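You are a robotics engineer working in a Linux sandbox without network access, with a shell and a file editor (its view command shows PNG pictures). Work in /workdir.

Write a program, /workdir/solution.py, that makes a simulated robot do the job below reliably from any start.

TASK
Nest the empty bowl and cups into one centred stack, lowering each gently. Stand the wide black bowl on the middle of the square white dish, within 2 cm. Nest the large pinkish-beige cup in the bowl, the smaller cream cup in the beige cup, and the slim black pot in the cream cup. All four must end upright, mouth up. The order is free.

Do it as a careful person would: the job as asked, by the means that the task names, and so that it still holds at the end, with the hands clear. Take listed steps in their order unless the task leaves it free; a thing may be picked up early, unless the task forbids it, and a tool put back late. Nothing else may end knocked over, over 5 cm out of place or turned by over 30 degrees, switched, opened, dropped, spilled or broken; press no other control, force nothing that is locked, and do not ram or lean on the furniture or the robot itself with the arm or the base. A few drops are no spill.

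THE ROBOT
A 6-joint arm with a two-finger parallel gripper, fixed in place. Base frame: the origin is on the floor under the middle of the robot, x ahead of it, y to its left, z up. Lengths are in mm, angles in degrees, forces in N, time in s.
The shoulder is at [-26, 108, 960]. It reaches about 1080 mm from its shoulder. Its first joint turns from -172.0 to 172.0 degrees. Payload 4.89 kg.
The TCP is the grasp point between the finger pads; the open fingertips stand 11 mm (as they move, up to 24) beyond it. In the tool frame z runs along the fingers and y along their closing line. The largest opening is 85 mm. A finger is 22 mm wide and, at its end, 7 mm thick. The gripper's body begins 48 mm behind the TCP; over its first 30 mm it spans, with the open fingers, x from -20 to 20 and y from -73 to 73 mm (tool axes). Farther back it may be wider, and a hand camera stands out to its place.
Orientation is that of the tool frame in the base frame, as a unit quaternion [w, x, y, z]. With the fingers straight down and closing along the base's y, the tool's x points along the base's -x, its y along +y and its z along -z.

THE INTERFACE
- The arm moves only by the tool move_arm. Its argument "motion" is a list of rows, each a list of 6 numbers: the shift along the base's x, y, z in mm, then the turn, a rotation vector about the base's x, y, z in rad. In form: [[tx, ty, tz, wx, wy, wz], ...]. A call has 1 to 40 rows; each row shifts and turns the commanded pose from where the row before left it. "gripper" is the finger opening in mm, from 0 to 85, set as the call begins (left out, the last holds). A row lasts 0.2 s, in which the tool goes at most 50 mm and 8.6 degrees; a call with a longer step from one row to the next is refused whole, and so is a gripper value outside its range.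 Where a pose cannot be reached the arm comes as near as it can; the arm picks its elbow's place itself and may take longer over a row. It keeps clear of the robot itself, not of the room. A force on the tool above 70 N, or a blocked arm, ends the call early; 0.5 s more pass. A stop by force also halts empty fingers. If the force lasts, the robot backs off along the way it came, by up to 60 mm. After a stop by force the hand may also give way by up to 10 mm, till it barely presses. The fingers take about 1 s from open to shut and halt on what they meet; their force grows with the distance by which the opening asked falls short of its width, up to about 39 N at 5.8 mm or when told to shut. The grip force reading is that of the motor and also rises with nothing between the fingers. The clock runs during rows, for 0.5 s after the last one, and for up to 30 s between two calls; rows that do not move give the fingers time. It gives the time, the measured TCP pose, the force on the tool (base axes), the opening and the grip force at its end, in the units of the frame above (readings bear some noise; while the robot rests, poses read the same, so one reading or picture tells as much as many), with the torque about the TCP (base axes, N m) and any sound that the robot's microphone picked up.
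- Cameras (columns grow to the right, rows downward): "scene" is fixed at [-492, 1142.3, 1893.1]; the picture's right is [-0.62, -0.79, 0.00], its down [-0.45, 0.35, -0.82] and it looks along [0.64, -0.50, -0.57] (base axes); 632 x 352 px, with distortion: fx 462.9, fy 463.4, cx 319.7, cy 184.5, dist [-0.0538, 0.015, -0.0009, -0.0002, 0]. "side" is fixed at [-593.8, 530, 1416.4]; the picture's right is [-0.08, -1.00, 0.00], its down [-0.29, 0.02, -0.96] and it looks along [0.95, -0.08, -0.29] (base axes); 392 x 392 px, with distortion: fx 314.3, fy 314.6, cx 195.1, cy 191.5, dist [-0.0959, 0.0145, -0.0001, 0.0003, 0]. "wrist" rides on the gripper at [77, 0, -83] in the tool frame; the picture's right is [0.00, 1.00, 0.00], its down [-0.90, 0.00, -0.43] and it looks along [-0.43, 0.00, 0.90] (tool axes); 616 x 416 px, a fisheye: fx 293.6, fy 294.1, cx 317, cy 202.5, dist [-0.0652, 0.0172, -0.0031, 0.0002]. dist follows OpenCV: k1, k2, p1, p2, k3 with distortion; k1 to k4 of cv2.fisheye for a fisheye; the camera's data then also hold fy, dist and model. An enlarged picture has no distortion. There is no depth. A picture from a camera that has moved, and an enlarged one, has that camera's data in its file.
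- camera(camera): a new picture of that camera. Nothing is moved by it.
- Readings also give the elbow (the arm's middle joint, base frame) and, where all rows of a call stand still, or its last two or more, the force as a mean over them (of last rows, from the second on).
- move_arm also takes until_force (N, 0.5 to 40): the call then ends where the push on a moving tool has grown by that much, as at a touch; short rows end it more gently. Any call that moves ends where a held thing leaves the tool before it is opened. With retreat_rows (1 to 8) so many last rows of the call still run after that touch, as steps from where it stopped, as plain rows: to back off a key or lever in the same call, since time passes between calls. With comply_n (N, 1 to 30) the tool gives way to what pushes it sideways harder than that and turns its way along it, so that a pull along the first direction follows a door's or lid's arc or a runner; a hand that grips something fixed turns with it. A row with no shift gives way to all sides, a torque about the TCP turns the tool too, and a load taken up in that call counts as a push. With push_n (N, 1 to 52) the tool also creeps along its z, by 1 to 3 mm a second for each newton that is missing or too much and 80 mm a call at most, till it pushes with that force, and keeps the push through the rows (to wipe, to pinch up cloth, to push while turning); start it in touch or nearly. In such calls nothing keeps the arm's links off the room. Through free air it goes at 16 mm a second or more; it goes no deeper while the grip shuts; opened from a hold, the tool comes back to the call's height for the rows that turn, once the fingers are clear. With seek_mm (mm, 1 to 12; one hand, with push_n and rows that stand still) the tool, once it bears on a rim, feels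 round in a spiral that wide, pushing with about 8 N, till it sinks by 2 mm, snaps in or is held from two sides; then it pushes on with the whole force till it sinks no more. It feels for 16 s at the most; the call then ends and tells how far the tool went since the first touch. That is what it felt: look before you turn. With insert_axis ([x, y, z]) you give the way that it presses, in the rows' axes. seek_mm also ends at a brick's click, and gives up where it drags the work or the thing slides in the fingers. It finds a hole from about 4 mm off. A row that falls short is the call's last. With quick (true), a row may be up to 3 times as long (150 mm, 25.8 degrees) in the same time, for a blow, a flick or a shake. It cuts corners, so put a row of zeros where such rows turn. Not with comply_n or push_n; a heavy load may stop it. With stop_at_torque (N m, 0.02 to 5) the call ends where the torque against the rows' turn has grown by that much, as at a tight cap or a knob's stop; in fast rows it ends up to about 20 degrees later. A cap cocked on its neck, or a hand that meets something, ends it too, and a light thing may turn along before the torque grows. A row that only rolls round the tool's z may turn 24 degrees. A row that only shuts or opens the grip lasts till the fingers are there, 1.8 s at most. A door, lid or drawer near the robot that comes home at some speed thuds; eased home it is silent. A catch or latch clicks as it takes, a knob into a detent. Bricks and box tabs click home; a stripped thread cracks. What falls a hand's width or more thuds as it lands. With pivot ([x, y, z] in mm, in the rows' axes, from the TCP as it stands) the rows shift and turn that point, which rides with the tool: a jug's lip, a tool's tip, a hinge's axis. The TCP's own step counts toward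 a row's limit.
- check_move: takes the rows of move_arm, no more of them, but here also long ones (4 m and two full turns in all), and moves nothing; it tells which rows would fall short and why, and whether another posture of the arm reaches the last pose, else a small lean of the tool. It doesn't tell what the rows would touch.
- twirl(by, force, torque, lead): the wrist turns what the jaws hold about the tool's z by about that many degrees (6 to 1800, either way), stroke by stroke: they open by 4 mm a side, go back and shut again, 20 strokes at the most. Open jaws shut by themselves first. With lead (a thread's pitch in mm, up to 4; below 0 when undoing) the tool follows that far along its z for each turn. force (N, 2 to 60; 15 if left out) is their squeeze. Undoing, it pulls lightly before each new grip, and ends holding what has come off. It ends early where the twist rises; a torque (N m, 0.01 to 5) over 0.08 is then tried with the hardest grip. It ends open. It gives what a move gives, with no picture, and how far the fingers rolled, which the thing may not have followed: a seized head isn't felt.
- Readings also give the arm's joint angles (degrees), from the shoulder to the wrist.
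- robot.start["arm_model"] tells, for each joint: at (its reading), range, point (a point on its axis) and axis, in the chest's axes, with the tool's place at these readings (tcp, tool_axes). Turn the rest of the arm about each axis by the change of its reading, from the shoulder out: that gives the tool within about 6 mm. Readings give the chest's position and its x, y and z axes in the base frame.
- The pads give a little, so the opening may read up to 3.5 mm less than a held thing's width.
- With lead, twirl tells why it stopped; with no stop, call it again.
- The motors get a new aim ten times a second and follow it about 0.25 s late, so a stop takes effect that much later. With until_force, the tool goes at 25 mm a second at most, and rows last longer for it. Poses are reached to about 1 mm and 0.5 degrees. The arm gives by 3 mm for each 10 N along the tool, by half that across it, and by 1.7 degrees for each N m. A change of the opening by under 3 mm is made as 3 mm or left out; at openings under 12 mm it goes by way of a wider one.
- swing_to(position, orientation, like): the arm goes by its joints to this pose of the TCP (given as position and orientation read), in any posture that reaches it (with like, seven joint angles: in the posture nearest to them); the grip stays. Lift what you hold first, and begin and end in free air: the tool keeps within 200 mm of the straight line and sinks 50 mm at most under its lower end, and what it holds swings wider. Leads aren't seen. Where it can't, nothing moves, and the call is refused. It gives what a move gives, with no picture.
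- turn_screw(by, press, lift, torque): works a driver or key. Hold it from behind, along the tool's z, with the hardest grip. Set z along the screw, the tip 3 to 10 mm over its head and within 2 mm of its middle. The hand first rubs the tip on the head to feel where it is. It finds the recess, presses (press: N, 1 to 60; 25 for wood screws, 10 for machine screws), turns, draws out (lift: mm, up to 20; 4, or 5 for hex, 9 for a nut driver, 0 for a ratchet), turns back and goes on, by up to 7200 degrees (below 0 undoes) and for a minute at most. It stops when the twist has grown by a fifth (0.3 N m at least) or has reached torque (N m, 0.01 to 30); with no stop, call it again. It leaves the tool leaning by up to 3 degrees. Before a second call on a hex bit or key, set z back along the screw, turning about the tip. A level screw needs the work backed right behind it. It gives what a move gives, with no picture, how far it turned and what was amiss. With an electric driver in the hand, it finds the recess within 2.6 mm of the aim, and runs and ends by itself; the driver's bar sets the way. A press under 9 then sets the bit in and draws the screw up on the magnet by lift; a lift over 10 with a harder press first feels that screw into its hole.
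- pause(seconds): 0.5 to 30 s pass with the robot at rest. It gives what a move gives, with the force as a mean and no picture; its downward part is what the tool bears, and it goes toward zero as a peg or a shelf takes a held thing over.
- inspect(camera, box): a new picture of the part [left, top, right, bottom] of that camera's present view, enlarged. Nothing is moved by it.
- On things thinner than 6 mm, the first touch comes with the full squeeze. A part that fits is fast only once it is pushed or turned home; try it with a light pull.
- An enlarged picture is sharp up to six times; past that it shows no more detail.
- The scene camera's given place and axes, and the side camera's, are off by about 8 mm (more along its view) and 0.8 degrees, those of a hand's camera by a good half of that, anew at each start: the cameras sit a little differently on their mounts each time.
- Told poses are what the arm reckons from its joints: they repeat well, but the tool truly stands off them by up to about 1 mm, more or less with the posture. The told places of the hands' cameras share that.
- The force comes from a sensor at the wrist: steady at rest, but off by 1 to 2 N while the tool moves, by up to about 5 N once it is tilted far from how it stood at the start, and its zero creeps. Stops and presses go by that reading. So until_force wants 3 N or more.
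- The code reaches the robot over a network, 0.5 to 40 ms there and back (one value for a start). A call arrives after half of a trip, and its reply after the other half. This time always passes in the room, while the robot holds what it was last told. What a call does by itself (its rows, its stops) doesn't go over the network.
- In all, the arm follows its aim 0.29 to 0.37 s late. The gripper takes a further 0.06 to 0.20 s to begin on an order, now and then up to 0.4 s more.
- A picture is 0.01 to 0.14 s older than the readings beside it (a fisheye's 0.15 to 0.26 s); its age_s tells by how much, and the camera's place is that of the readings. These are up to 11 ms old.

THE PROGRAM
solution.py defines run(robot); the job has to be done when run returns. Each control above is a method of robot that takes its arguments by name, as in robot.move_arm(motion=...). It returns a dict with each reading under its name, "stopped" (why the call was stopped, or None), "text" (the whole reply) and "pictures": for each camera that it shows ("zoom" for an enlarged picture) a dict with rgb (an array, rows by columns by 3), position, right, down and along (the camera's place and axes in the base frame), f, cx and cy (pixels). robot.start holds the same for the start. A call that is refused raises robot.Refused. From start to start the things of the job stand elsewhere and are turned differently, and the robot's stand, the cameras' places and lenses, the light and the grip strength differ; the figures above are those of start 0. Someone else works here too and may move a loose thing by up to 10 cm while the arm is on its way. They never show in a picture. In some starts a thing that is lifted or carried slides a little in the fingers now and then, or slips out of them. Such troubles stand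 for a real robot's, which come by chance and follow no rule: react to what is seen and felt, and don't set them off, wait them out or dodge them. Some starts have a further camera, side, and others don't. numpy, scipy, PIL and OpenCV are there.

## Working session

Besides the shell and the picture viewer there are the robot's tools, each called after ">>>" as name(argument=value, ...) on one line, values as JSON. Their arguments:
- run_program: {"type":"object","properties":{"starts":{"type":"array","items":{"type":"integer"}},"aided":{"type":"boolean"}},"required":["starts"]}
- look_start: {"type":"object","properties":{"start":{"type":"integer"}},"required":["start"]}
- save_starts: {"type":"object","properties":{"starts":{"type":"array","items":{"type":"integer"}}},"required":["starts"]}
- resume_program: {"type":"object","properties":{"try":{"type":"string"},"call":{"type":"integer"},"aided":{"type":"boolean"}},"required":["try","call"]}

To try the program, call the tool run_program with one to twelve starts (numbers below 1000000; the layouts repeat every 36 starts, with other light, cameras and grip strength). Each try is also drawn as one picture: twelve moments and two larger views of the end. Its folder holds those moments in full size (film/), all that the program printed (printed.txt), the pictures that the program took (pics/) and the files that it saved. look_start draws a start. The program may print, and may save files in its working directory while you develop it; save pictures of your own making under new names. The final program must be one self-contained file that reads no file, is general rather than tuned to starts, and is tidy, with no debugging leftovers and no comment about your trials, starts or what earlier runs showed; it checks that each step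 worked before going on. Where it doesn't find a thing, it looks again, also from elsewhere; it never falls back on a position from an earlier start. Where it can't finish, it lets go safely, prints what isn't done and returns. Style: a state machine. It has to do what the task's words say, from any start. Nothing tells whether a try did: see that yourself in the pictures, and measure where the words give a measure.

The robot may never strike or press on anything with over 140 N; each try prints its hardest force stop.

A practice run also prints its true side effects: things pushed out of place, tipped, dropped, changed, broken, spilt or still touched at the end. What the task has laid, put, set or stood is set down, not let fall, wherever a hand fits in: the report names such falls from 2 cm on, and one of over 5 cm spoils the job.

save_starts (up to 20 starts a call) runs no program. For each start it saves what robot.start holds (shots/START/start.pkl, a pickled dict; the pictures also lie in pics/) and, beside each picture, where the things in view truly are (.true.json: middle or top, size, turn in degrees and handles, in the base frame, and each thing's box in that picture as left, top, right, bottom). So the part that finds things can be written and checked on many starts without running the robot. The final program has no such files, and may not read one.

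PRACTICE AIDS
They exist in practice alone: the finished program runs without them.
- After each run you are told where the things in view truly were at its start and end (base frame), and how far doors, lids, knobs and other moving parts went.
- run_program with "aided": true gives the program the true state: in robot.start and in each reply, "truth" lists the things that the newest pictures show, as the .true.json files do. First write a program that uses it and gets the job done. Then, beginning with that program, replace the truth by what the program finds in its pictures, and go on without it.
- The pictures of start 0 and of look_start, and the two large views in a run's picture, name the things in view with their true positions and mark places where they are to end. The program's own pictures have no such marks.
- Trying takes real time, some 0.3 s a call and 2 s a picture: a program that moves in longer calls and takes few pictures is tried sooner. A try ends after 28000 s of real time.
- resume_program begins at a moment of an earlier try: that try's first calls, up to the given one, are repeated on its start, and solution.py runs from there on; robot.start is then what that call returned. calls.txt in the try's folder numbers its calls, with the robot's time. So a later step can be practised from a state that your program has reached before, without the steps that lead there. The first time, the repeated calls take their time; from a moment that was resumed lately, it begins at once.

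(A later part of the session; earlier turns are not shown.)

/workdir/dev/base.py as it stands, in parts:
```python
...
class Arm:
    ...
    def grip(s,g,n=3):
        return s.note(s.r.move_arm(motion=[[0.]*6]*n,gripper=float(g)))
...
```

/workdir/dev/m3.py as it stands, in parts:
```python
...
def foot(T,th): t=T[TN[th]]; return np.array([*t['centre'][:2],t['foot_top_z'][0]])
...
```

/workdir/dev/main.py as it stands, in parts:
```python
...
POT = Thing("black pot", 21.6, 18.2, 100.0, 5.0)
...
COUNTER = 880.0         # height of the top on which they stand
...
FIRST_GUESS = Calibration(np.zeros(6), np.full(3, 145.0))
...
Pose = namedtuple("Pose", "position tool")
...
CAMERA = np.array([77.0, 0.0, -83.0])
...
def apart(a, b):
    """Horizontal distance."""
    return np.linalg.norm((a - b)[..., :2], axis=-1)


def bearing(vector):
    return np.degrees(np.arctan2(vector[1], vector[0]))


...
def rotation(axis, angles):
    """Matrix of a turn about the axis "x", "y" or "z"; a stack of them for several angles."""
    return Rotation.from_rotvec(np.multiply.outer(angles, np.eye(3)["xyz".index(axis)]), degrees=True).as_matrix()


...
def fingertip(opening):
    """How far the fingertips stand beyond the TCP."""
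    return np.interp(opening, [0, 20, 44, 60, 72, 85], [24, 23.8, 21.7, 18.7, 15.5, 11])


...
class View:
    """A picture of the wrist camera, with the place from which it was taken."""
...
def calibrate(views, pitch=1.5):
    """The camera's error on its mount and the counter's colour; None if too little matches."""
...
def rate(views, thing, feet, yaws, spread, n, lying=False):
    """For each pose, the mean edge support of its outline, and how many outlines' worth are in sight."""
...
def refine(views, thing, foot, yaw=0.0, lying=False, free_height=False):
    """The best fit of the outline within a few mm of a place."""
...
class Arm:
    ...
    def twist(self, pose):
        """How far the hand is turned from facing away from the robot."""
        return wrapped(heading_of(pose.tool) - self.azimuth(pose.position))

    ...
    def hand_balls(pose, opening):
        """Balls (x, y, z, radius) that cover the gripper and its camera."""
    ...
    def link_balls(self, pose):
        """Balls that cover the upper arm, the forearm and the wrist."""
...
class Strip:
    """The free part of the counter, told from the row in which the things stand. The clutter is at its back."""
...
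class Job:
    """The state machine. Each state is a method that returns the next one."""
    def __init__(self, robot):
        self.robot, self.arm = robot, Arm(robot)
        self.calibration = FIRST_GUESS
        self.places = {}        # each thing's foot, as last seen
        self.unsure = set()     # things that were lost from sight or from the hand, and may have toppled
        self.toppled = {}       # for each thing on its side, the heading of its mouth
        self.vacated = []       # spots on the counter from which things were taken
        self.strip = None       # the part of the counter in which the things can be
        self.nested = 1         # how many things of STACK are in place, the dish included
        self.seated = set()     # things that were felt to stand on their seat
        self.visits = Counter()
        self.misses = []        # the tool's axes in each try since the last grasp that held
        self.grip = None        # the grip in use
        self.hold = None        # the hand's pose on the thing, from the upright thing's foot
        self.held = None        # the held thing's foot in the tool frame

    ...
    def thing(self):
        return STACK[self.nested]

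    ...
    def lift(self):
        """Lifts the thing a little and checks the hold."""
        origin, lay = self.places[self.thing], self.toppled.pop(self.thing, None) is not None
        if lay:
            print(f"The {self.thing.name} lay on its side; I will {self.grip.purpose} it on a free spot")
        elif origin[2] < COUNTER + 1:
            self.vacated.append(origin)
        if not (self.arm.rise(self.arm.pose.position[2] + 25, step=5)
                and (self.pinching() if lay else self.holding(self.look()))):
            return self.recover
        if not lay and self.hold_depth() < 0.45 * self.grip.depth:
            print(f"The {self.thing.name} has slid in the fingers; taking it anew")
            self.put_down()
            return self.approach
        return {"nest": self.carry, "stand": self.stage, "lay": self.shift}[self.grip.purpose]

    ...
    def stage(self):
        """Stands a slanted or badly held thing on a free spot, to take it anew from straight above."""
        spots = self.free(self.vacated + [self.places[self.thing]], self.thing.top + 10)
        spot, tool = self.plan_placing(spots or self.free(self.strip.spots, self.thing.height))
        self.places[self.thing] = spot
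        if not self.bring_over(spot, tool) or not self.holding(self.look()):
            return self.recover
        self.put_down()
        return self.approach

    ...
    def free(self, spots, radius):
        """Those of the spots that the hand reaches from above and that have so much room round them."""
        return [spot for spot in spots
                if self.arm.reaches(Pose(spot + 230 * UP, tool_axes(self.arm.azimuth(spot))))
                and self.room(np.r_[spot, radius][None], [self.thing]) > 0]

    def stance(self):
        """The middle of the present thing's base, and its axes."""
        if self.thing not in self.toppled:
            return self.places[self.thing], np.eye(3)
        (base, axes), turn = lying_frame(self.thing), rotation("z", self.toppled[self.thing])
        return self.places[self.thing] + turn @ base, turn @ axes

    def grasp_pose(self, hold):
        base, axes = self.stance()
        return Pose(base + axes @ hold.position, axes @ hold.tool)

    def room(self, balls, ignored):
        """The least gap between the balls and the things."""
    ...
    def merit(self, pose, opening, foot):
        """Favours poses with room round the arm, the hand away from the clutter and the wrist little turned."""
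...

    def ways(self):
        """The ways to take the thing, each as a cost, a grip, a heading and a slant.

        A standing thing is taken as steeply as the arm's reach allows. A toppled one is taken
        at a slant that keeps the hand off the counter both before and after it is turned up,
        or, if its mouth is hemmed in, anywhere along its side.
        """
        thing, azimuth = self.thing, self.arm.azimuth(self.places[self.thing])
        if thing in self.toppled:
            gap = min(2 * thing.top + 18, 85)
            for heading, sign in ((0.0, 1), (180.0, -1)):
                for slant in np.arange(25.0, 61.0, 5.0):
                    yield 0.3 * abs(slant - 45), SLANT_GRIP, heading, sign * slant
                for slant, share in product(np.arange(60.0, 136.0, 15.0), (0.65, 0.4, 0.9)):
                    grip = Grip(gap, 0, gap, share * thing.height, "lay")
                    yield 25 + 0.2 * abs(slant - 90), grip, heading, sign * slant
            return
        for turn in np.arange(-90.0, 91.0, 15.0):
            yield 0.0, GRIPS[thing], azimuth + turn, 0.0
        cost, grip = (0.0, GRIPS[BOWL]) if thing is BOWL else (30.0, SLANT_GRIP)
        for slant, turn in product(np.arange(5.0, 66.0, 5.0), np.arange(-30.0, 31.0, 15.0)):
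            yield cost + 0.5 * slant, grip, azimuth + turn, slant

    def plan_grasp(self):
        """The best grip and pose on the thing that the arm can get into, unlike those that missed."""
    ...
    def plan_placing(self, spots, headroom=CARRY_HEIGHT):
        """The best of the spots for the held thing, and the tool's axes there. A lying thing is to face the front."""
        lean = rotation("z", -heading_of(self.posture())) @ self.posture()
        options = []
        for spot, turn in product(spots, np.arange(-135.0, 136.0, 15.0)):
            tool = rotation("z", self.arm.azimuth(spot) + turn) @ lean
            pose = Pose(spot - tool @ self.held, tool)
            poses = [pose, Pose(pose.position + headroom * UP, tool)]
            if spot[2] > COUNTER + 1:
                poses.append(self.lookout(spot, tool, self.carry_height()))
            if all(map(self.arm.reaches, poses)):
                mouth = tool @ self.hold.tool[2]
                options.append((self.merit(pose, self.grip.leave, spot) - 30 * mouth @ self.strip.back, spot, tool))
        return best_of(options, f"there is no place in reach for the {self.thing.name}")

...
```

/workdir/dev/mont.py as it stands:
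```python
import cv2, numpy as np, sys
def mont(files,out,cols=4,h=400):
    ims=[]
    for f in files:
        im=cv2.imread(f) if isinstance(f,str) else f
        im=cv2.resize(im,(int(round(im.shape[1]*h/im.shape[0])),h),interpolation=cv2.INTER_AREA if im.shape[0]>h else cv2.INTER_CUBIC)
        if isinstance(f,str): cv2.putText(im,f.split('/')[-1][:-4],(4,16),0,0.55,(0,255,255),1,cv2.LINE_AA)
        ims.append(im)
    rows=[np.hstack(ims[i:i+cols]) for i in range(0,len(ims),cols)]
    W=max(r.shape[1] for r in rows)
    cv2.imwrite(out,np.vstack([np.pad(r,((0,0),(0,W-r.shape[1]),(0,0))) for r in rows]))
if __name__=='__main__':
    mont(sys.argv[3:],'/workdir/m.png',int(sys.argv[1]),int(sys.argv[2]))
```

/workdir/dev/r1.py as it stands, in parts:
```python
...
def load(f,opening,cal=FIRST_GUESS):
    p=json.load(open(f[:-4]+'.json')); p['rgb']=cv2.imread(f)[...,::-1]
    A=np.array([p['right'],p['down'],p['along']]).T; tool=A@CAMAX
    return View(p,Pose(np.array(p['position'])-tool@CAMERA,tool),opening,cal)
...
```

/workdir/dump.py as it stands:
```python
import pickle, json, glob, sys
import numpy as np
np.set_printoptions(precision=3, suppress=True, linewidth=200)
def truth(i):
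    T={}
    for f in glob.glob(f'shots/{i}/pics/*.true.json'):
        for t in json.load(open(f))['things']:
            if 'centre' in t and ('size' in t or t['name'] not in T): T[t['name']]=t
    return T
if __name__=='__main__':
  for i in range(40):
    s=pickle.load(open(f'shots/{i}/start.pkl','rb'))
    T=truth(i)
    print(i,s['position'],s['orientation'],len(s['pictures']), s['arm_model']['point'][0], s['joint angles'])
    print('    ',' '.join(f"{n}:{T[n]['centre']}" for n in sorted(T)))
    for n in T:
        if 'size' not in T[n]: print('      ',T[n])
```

View /workdir/runs/030_start293/film.png

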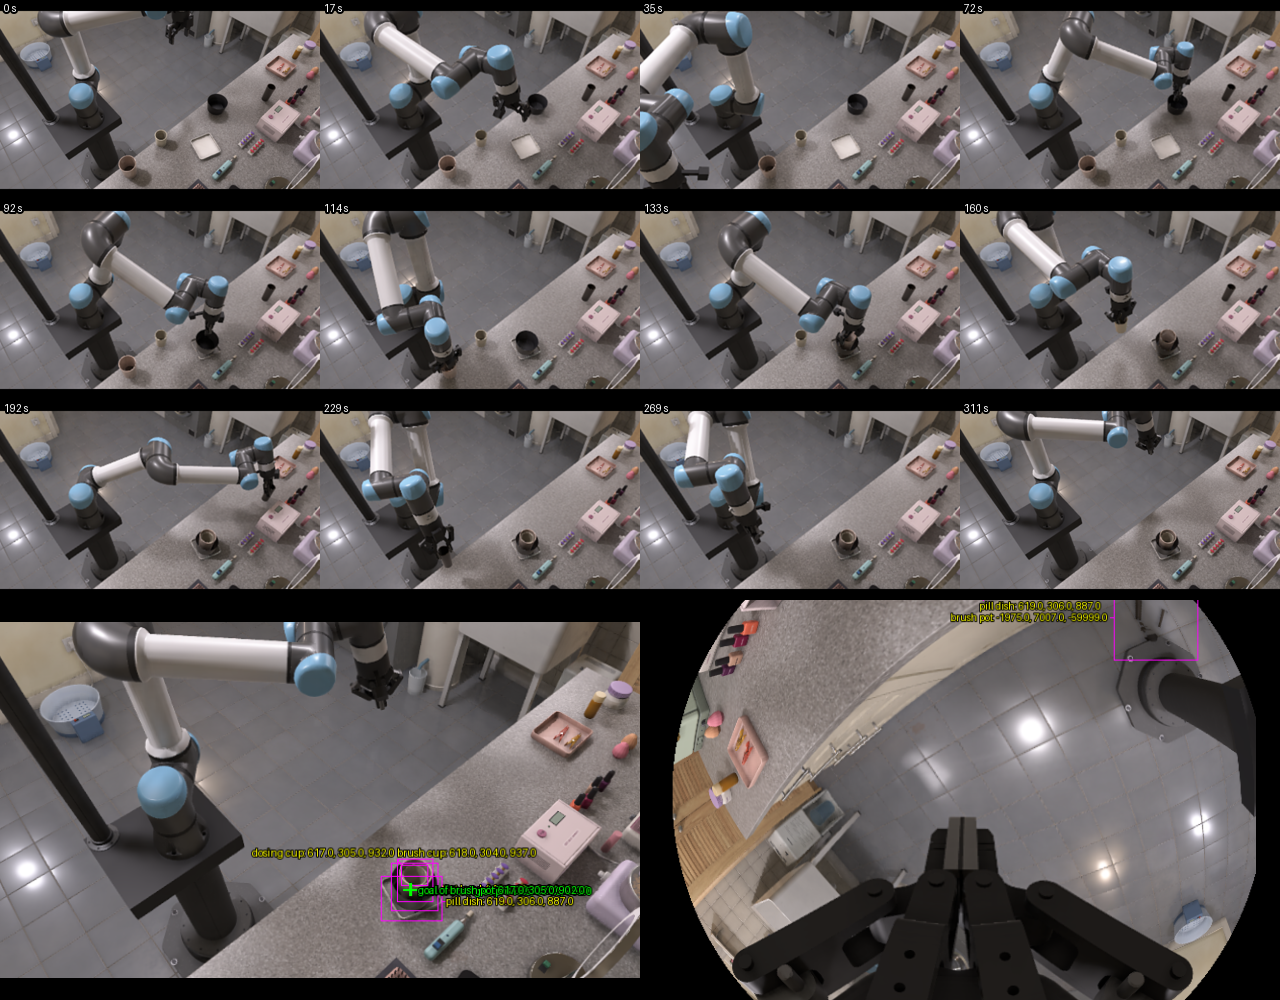

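```bash
cd /workdir && P=runs/030_start293/pics; python3 dev/mont.py 4 312 $P/101_wrist.png $P/103_wrist.png $P/108_wrist.png $P/116_wrist.png $P/118_wrist.png $P/123_wrist.png $P/128_wrist.png $P/136_wrist.png $P/138_wrist.png $P/142_wrist.png $P/148_wrist.png $P/150_wrist.png; cat $P/108_wrist.json; sed -n 74,86p runs/030_start293/calls.txt
```

```text
{"position": [541.6, 726.6, 1026.6], "right": [-0.3935, 0.9193, -0.0045], "down": [0.5834, 0.2534, 0.7717], "along": [0.7105, 0.301, -0.6361], "f": 293.6, "cx": 317.0, "cy": 202.5, "fy": 294.1, "dist": [-0.0652, 0.0172, -0.0031, 0.0002], "model": "fisheye", "age_s": 0.162}74 181.1 s move_arm
75 181.1 s camera
76 182.5 s move_arm
77 182.5 s camera
78 186.3 s move_arm
79 186.4 s camera
80 188.1 s move_arm
81 188.1 s camera
82 191.8 s move_arm
83 193.8 s move_arm
84 196.7 s move_arm
85 196.7 s camera
86 198.8 s pause
```

View /workdir/m.png

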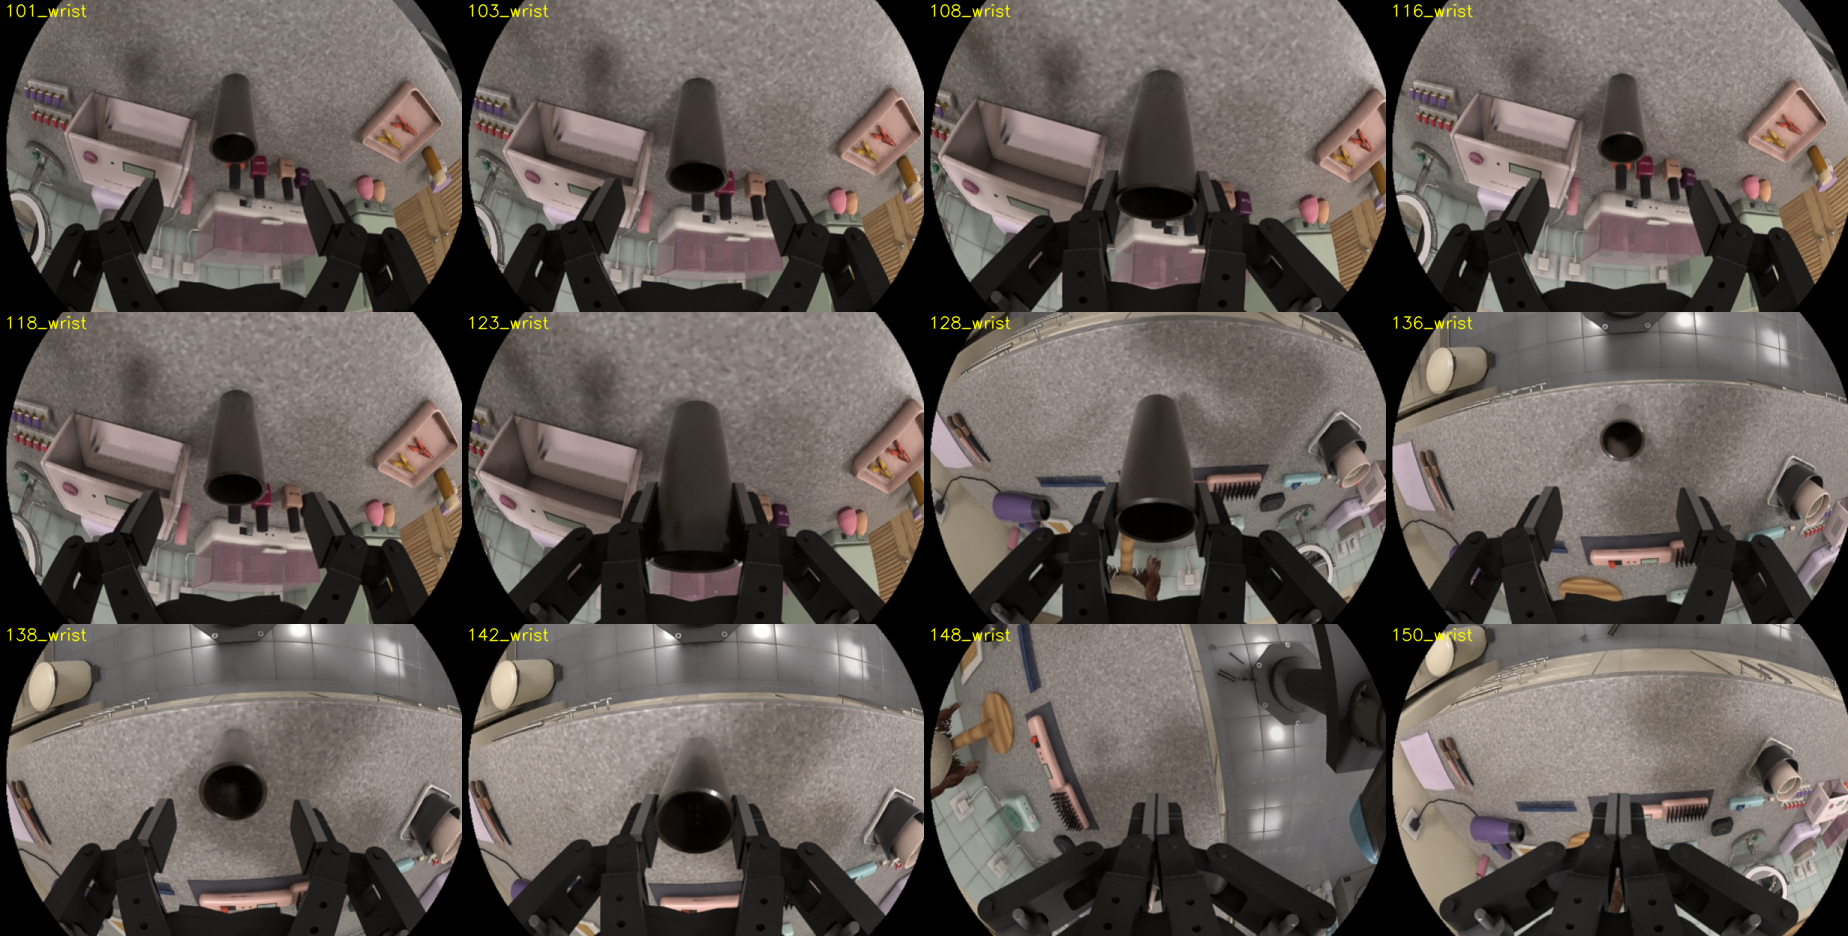

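```bash
cd /workdir && cat dev/slips.py | head -40; cat dev/l1.py; cat dev/res180.py | head -30
```

```text
import re,sys,glob,numpy as np
for d in sys.argv[1:]:
    f=d+'/printed.txt'
    import os
    if os.path.exists(d+'/log.txt'): f=d+'/log.txt'
    L=open(f).read().splitlines(); print('#',d); prev=None; cur=''
    for l in L:
        if l.startswith('=='): cur=l[:28]; prev=None
        if l.startswith(('moved','LOST','LYING')): print('  ',cur,l[:170])
        m=re.search(r'^\s+(\w+)\s+t ([\d.]+) .*rel \[(.*?)\] tilt (\d+) foot ([\d.]+) open ([\d.]+)',l)
        if m:
            rel=np.array(m[3].split(),float); s=np.array([np.hypot(*rel[:2]),rel[2],int(m[4])])
            if prev is not None and m[1] not in('shut','open') and (np.abs(s-prev).max()>2.5 or 'left the tool' in l): print('  ',cur,m[1],'t',m[2],prev.round(1),'->',s.round(1),'foot',m[5],'open',m[6],'LEFT' if 'left the tool' in l else '')
            prev=s
import sys,pickle,glob,time,numpy as np
sys.path.insert(0,'dev'); import main as M
np.set_printoptions(precision=1,suppress=True,linewidth=200)
def load(f):
    d=pickle.load(open(f,'rb')); c=d['cal']; return M.View(d['pic'],M.Pose(d['p'],d['R']),d['opening'],M.Calibration(c[0],c[-1])),d['truth']
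if __name__=='__main__':
    fs=sorted(glob.glob('runs/009_start18/[0-9]*.pkl'))
    for idx,R in (([38],130),([39,40,41],280),(range(24,31),1120),(range(31,38),1120)):
        vs=[load(fs[i]) for i in idx]; views=[v for v,_ in vs]; c=np.array([361,-519,880.]) if R<1000 else np.array([0,0,880.])
        feet=M.plan_grid(c-R,c+R,4.0,880.).reshape(-1,3); feet=feet[M.apart(feet,c)<R]
        for ly in (False,True):
            t=time.time(); r=sorted(M.sightings(views,M.CREAM,feet,ly),key=lambda e:-e[0])
            print(list(idx)[:1],ly,f'{time.time()-t:.1f}s',[(round(float(w),2),s.foot[:2].round(1).tolist(),round(float(s.yaw)%360)) for w,s in r[:4]])
    print(vs[-1][1]['dosing cup'])


def run(robot):
    robot.start.setdefault("arm_model", {"point": [[60.0, 0.0, 0.0]]})
    job = Job(robot)
    first = {DISH: (522, 438), BOWL: (549, 799), BEIGE: (497, 244), CREAM: (429, -43), POT: (494, 958)}
    job.places = {t: np.array([*p, COUNTER]) for t, p in first.items()}
    job.strip = Strip(np.array(list(job.places.values())), job.arm.shoulder)
    job.vacated = [job.places[t] for t in STACK[1:]]
    job.places = {t: np.array([*p, z]) for t, p, z in zip(STACK, ((522, 438), (521, 437), (522, 436), (523, 436), (497, 244)), (880., 884., 889., 894., 880.))}
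    job.nested, job.unsure, job.seated = 4, {POT}, {BOWL, BEIGE, CREAM}
    job.calibration = Calibration(np.array([-2.39, 3.68, -1.12, 0, 0.15, -0.02]), np.float32([152.02, 142.78, 130.54]))
    state = job.search
    try:
        for _ in range(30):
            name = state.__name__; state = state()
            print(f"[{job.arm.reading['time']}] {name} -> {getattr(state, '__name__', None)}", job.places[POT].round(1), job.toppled.values(), job.grip, job.arm.opening)
            if not state: break
    except Stuck as e:
        job.give_up(e)
```

```bash
cd /workdir && cat > dev/r7.py <<'EOF'
"""re-measure the hold in saved wrist pictures of an unaided try"""
import sys,glob,json,numpy as np,cv2
sys.path.insert(0,'dev'); from main import *
np.set_printoptions(precision=1,suppress=True,linewidth=200)
def view(f,opening,cal=FIRST_GUESS):
    j=json.load(open(f[:-4]+'.json')); j['rgb']=cv2.imread(f)[...,::-1]
    A=Rotation.from_matrix(np.array([j['right'],j['down'],j['along']]).T).as_matrix()
    s,c=0.43,0.903; n=np.hypot(s,c); s/=n; c/=n
    T=np.array([[0,1,0],[-c,0,-s],[-s,0,c]]).T
    tool=A@T.T; return View(j,Pose(np.array(j['position'])-tool@CAMERA,tool),opening,cal)
def cal(d):
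    fs=sorted(glob.glob(d+'/pics/*_wrist.png'))[1:8]; return calibrate([view(f,85.) for f in fs])
if __name__=='__main__':
    d='runs/030_start293'; C=cal(d); print(C)
    for k in (108,123,128,142):
        v=view(f'{d}/pics/{k:03d}_wrist.png',42.,C); p,R=v.hand
        g=np.arange(-20.,21,4); feet=np.array(list(product(g,g,np.arange(-140.,-50,3))))+p
        b=rate([v],POT,feet,0.,2.,8)[0].argmax(); s=refine([v],POT,feet[b],free_height=True)
        print(k,'tcp',p,'slant',np.degrees(np.arccos(-R[2,2])).round(),'foot',s.foot,'score %.2f'%s.score,'depth %.1f'%(s.foot[2]+100-(p+R[:,2]*fingertip(42))[2]))
EOF
python3 dev/r7.py
```

```text
Calibration(mount=array([ 2.5, 10.2,  4.2,  0.2,  0.2, -0.5]), grey=array([138.4, 129.4, 123.7], dtype=float32))
108 tcp [638.1 767.7 984. ] slant 25.0 foot [644.9 771.7 882.2] score 0.26 depth 18.1
123 tcp [637.1 769.3 982.5] slant 25.0 foot [642.6 772.3 906.2] score 0.26 depth 43.6
128 tcp [ 478.6  -32.5 1086.8] slant 25.0 foot [492.9 -34.5 989.6] score 0.24 depth 22.6
142 tcp [ 480.2  -33.6 1010.7] slant 0.0 foot [483.  -33.3 905.9] score 0.31 depth 17.1
```

```bash
cd /workdir && cat dev/p5.py; sed -n 1,30p dev/data.py; python3 -c "
import pickle; d=pickle.load(open('dev/counter.pkl','rb')); print(type(d), list(d.items())[:3] if isinstance(d,dict) else d[:3])" | cut -c1-800
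```

```text
import sys,pickle,importlib; sys.path[:0]=['/workdir/dev','/workdir']
import main as N, main_v5 as O
import numpy as np
from dump import truth
class Rb: pass
def plan(M,i):
    TN={M.DISH:'pill dish',M.BOWL:'tint bowl',M.BEIGE:'brush cup',M.CREAM:'dosing cup',M.POT:'brush pot'}
    rb=Rb(); rb.start=pickle.load(open(f'/workdir/shots/{i}/start.pkl','rb')); T=truth(i); j=M.Job(rb)
    j.places={t:np.array([*T[n]['centre'][:2],880.]) for t,n in TN.items()}; F=np.array(list(j.places.values()))
    if M is N: j.strip=N.Strip(F,j.arm.shoulder)
    else:
        feet=F[:,:2]; a=np.linalg.svd(feet-feet.mean(0))[2][1]; j.back=a*np.sign(a@(feet.mean(0)-[60,0])); j.rear=(feet@j.back).max()+170
    out=[]
    def rep(tag,pose,op,ign): out.append((tag,np.round(pose.position).tolist(),round(j.arm.twist(pose)),round(np.degrees(np.arccos(min(1,-pose.tool[2,2])))),round(min(99,j.room(np.r_[j.arm.hand_balls(pose,op),j.arm.link_balls(pose)],ign)))))
    for j.nested in range(1,5):
        th=j.thing
        while True:
            j.grip,j.hold=j.plan_grasp(); g=j.grasp_pose(j.hold); rep(th.name,g,j.grip.enter,[th]); j.held=(j.stance()[0]-g.position)@g.tool; j.vacated.append(j.places[th])
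            if j.grip is not M.SLANT_GRIP: break
            if M is N: spots=j.free(j.vacated+[j.places[th]],th.top+10) or j.free(j.strip.spots,th.height)
            else: spots=[s for s in j.vacated if j.arm.reaches(M.Pose(s+230*M.UP,M.tool_axes(j.arm.azimuth(s)))) and j.room(np.r_[s+50*M.UP,th.top][None],[th])>10]
            s,tool=j.plan_placing(spots); rep('stg',M.Pose(s-tool@j.held,tool),80,[th]); j.places[th]=s
        s,tool=j.plan_placing([j.seat]); rep('put',M.Pose(s-tool@j.held,tool),j.grip.leave,M.STACK[:j.nested+1]); j.places[th]=s
    return out
low=[]
for i in range(36):
    a,b=plan(O,i),plan(N,i); low+=[(x[-1],i,x[0]) for x in b]
    if a!=b: print(i,[(x,y) for x,y in zip(a,b) if x!=y][:3],len(a),len(b))
print(sorted(low)[:8])
import sys,glob,pickle,os; sys.path.insert(0,'/workdir/dev')
import numpy as np, cv2
import see
from see import *
np.set_printoptions(precision=2, suppress=True, linewidth=200)
TN={DISH:'pill dish',BOWL:'tint bowl',BEIGE:'brush cup',CREAM:'dosing cup',POT:'brush pot'}
KEY={DISH:'dish',BOWL:'bowl',BEIGE:'beige',CREAM:'cream',POT:'pot'}
M=pickle.load(open('/workdir/dev/mounts.pkl','rb')); RUNS=sorted(M)
C=pickle.load(open('/workdir/dev/counter.pkl','rb'))
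def lv(f):
    x=pickle.load(open(f,'rb')); v=View(x['pic'],x['p'],x['R'],x['opening'],M[os.path.dirname(f)]); v.truth=x['truth']; v.file=f; v.grey=np.float32(C[os.path.dirname(f)]); return v
def foot(v,th):
    t=v.truth[TN[th]]; return np.array([*t['centre'][:2],t['foot_top_z'][0]]),t['yaw']
def Rz(a): return Rotation.from_euler('z',np.reshape(a,(-1,1)),degrees=True).as_matrix()
<class 'dict'> [('/workdir/runs/006_start0', array([156.84375, 146.92188, 146.70117], dtype=float32)), ('/workdir/runs/006_start1', array([142.3418 , 142.30176, 142.30176], dtype=float32)), ('/workdir/runs/006_start2', array([145.93945, 151.71875, 158.23242], dtype=float32))]
```

```bash
cd /workdir && cat > dev/p6.py <<'EOF'
"""parking spots on all layouts: distance before the clutter row, carry lengths, room"""
import sys,pickle,importlib,json,glob; sys.path[:0]=['/workdir/dev','/workdir']
M=importlib.import_module(sys.argv[1])
import numpy as np
from dump import truth
class Rb: pass
TN={M.DISH:'pill dish',M.BOWL:'tint bowl',M.BEIGE:'brush cup',M.CREAM:'dosing cup',M.POT:'brush pot'}
allb=[]; out=[]
for i in range(36):
    rb=Rb(); rb.start=pickle.load(open(f'/workdir/shots/{i}/start.pkl','rb')); T=truth(i); j=M.Job(rb)
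    j.places={t:np.array([*T[n]['centre'][:2],880.]) for t,n in TN.items()}; F=np.array(list(j.places.values())); j.strip=M.Strip(F,j.arm.shoulder)
    ref=T.get('nail buffer'); 
    if ref is None: print(i,'no ref'); continue
    b=M.rotation('z',ref['yaw']+90)[:,0]; c=np.array(ref['centre'])@b
    allb+=list(F@b-c)
    for j.nested in range(1,5):
        th=j.thing
        while True:
            j.grip,j.hold=j.plan_grasp(); g=j.grasp_pose(j.hold); j.held=(j.stance()[0]-g.position)@g.tool; j.vacated.append(j.places[th])
            if j.grip is not M.SLANT_GRIP: break
            s,tool=j.plan_parking(th.top+10) if hasattr(j,'plan_parking') else j.plan_placing(j.free(j.vacated+[j.places[th]],th.top+10) or j.free(j.strip.spots,th.height))
            p=M.Pose(s-tool@j.held,tool); room=j.room(np.r_[j.arm.hand_balls(p,80),j.arm.link_balls(p)],[th])
            out.append((s@b-c,M.apart(s,j.places[th])+M.apart(s,j.seat)))
            print(i,th.name,'from %.0f to %.0f (before clutter row)'%(j.places[th]@b-c,s@b-c),'carry %.0f + %.0f'%(M.apart(s,j.places[th]),M.apart(s,j.seat)),'room %.0f'%room,'strip tilt %.0f'%np.degrees(np.arccos(j.strip.back@b))); j.places[th]=s
        s,tool=j.plan_placing([j.seat]); j.places[th]=s
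print('things range',min(allb),max(allb),'mean parking',np.mean(out,0),len(out))
EOF
python3 dev/p6.py main
```

```text
0 no ref
1 no ref
2 no ref
3 no ref
4 no ref
5 no ref
6 no ref
7 no ref
8 black pot from -219 to -217 (before clutter row) carry 805 + 291 room 172 strip tilt 3
9 no ref
10 black pot from -182 to -220 (before clutter row) carry 706 + 177 room 70 strip tilt 5
11 no ref
12 no ref
13 no ref
14 no ref
15 no ref
16 no ref
17 no ref
18 no ref
19 no ref
20 no ref
21 black pot from -150 to -203 (before clutter row) carry 696 + 308 room 188 strip tilt 6
22 no ref
23 no ref
24 no ref
25 no ref
26 no ref
27 no ref
28 no ref
29 no ref
30 no ref
31 no ref
32 no ref
34 no ref
35 no ref
things range -276.0 -107.0 mean parking [-213.333  994.4  ] 3
```

```bash
cd /workdir && python3 - <<'EOF'
s=open('dev/p6.py').read()
old=s[s.index("    ref=T.get('nail buffer')"):s.index("    allb+=")]
s=s.replace(old,"    b=M.rotation('z',45*round(M.bearing(j.strip.back)/45))[:,0]; c=F.mean(0)@b\n").replace("before clutter row","from the row's middle, + is inwards")
s=s.replace("'from %.0f to %.0f (from the row's middle, + is inwards)'",'"from %.0f to %.0f"')
open('dev/p6.py','w').write(s)
EOF
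python3 dev/p6.py main
```

```text
0 black pot from -4 to -1 carry 714 + 196 room 88 strip tilt 4
1 black pot from 124 to -62 carry 616 + 301 room 186 strip tilt 14
2 black pot from 45 to -12 carry 777 + 341 room 219 strip tilt 6
3 black pot from 81 to -22 carry 920 + 322 room 202 strip tilt 7
5 black pot from 100 to -59 carry 820 + 365 room 246 strip tilt 10
8 black pot from -24 to -22 carry 805 + 291 room 172 strip tilt 3
9 black pot from -28 to -54 carry 752 + 245 room 137 strip tilt 3
10 black pot from 28 to -10 carry 706 + 177 room 70 strip tilt 5
11 black pot from 107 to -82 carry 769 + 369 room 249 strip tilt 13
12 black pot from -7 to 46 carry 664 + 173 room 54 strip tilt 1
13 black pot from -21 to 13 carry 627 + 167 room 66 strip tilt 2
14 black pot from -57 to -46 carry 692 + 116 room 59 strip tilt 1
15 black pot from 14 to -23 carry 914 + 429 room 305 strip tilt 1
16 black pot from 27 to -5 carry 649 + 189 room 84 strip tilt 3
17 black pot from -22 to 42 carry 727 + 258 room 143 strip tilt 3
18 black pot from 85 to -3 carry 1007 + 649 room 382 strip tilt 5
19 black pot from 94 to -24 carry 807 + 312 room 191 strip tilt 6
20 black pot from 59 to -53 carry 975 + 527 room 248 strip tilt 4
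21 black pot from 43 to -10 carry 696 + 308 room 188 strip tilt 6
22 black pot from 43 to 26 carry 883 + 421 room 292 strip tilt 4
23 black pot from -10 to -31 carry 823 + 248 room 139 strip tilt 2
24 black pot from -18 to -79 carry 788 + 267 room 150 strip tilt 2
25 black pot from 38 to 73 carry 771 + 324 room 204 strip tilt 3
26 black pot from 65 to 59 carry 824 + 425 room 301 strip tilt 1
28 black pot from -61 to -57 carry 669 + 175 room 69 strip tilt 3
29 black pot from -50 to -24 carry 1013 + 533 room 394 strip tilt 3
30 black pot from 43 to -41 carry 815 + 400 room 277 strip tilt 2
34 black pot from -52 to 93 carry 931 + 401 room 274 strip tilt 10
35 black pot from -40 to 96 carry 979 + 496 room 305 strip tilt 4
things range -109.20000000000005 126.39999999999998 mean parking [  -9.357 1122.703] 29
```

```bash
cd /workdir && python3 - <<'EOF'
s=open('dev/main.py').read()
def rep(old,new):
    global s
    assert s.count(old)==1,old
    s=s.replace(old,new)
rep('''        self.vacated = []       # spots on the counter from which things were taken
''','')
rep('''        origin, lay = self.places[self.thing], self.toppled.pop(self.thing, None) is not None
''','''        lay = self.toppled.pop(self.thing, None) is not None
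''')
rep('''        elif origin[2] < COUNTER + 1:
            self.vacated.append(origin)
''','')
rep('''        spots = self.free(self.vacated + [self.places[self.thing]], self.thing.top + 10)
        spot, tool = self.plan_placing(spots or self.free(self.strip.spots, self.thing.height))
''','''        spot, tool = self.plan_placing(self.free([*self.strip.spots, self.places[self.thing]], self.thing.top + 10))
''')
rep('''    def ways(self):
''','''    def appeal(self, spot):
        """Favours spots with room round them, on the way to the stack and close to it."""
        way = apart(spot, self.places[self.thing]) + 2 * apart(spot, self.seat)
        return 0.3 * min(self.room(np.r_[spot, self.thing.top][None], [self.thing]), 100) - 0.03 * way

    def ways(self):
''')
rep('''                mouth = tool @ self.hold.tool[2]
                options.append((self.merit(pose, self.grip.leave, spot) - 30 * mouth @ self.strip.back, spot, tool))
''','''                merit, mouth = self.merit(pose, self.grip.leave, spot), tool @ self.hold.tool[2]
                options.append((merit + self.appeal(spot) - 30 * mouth @ self.strip.back, spot, tool))
''')
open('dev/main.py','w').write(s)
p=open('dev/p6.py').read()
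p=p.replace("; j.vacated.append(j.places[th])","")
a=p.index("            s,tool=j.plan_parking"); b=p.index("\n",a)
p=p[:a]+"            t0=time.process_time(); s,tool=j.plan_placing(j.free([*j.strip.spots,j.places[th]],th.top+10)); dt=time.process_time()-t0"+p[b:]
p=p.replace("import numpy as np","import numpy as np,time").replace("'strip tilt %.0f'%np.degrees(np.arccos(j.strip.back@b))","'at',s[:2].round(),'twist %.0f'%j.arm.twist(p),'cpu %.1f'%dt")
open('dev/p6.py','w').write(p)
EOF
grep -n vacated dev/main.py; awk 'length>120{print FILENAME": "FNR}' dev/main.py; python3 dev/p6.py main
```

```text
0 black pot from -4 to 14 carry 295 + 225 room 111 at [512. 663.] twist -60 cpu 0.0
1 black pot from 124 to 40 carry 161 + 193 room 90 at [535. 612.] twist -60 cpu 0.1
2 black pot from 45 to 19 carry 227 + 212 room 101 at [537. 555.] twist -60 cpu 0.1
3 black pot from 81 to 15 carry 384 + 219 room 106 at [555. 498.] twist -45 cpu 0.1
5 black pot from 100 to 30 carry 274 + 206 room 103 at [572. 506.] twist -60 cpu 0.1
8 black pot from -24 to 9 carry 306 + 218 room 108 at [462. 543.] twist -60 cpu 0.1
9 black pot from -28 to 4 carry 348 + 219 room 109 at [457. 470.] twist -45 cpu 0.1
10 black pot from 28 to 15 carry 340 + 195 room 87 at [453. 460.] twist -60 cpu 0.1
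11 black pot from 107 to 38 carry 225 + 210 room 107 at [543. 452.] twist -60 cpu 0.1
12 black pot from -7 to 2 carry 319 + 200 room 89 at [459. 623.] twist -60 cpu 0.1
13 black pot from -21 to 4 carry 262 + 211 room 102 at [580. 574.] twist -45 cpu 0.1
14 black pot from -57 to 0 carry 486 + 221 room 110 at [418. 454.] twist -45 cpu 0.1
15 black pot from 14 to 3 carry 267 + 220 room 108 at [584. 539.] twist -45 cpu 0.2
16 black pot from 27 to 6 carry 270 + 214 room 105 at [550. 481.] twist -45 cpu 0.1
17 black pot from -22 to -10 carry 268 + 217 room 107 at [483. 497.] twist -45 cpu 0.1
18 black pot from 85 to -9 carry 547 + 198 room 76 at [ 637. -159.] twist -30 cpu 0.1
19 black pot from 94 to 15 carry 306 + 221 room 65 at [603. 531.] twist -45 cpu 0.1
20 black pot from 59 to 13 carry 245 + 204 room 95 at [472. 516.] twist -60 cpu 0.1
21 black pot from 43 to 15 carry 203 + 196 room 86 at [571. 573.] twist -45 cpu 0.1
22 black pot from 43 to 10 carry 258 + 206 room 97 at [589. 528.] twist -45 cpu 0.1
23 black pot from -10 to 4 carry 413 + 193 room 90 at [526. 441.] twist -45 cpu 0.1
24 black pot from -18 to 5 carry 330 + 200 room 91 at [588. 522.] twist -45 cpu 0.1
25 black pot from 38 to -9 carry 243 + 219 room 107 at [504. 539.] twist -45 cpu 0.1
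26 black pot from 65 to 3 carry 214 + 202 room 95 at [507. 552.] twist -45 cpu 0.1
28 black pot from -61 to -3 carry 309 + 194 room 87 at [506. 494.] twist -45 cpu 0.1
29 black pot from -50 to -11 carry 296 + 200 room 93 at [518. 590.] twist -45 cpu 0.1
30 black pot from 43 to -10 carry 205 + 214 room 103 at [564. 526.] twist -45 cpu 0.2
34 black pot from -52 to -24 carry 351 + 197 room 87 at [516. 529.] twist -45 cpu 0.1
35 black pot from -40 to -16 carry 285 + 224 room 113 at [549. 556.] twist -45 cpu 0.2
things range -109.20000000000005 126.39999999999998 mean parking [  6.002 506.444] 29
```

```bash
cd /workdir && cp dev/main.py solution.py && cp dev/main.py dev/main_v10.py && python3 -c "import solution" && echo ok
```

```text
ok
```

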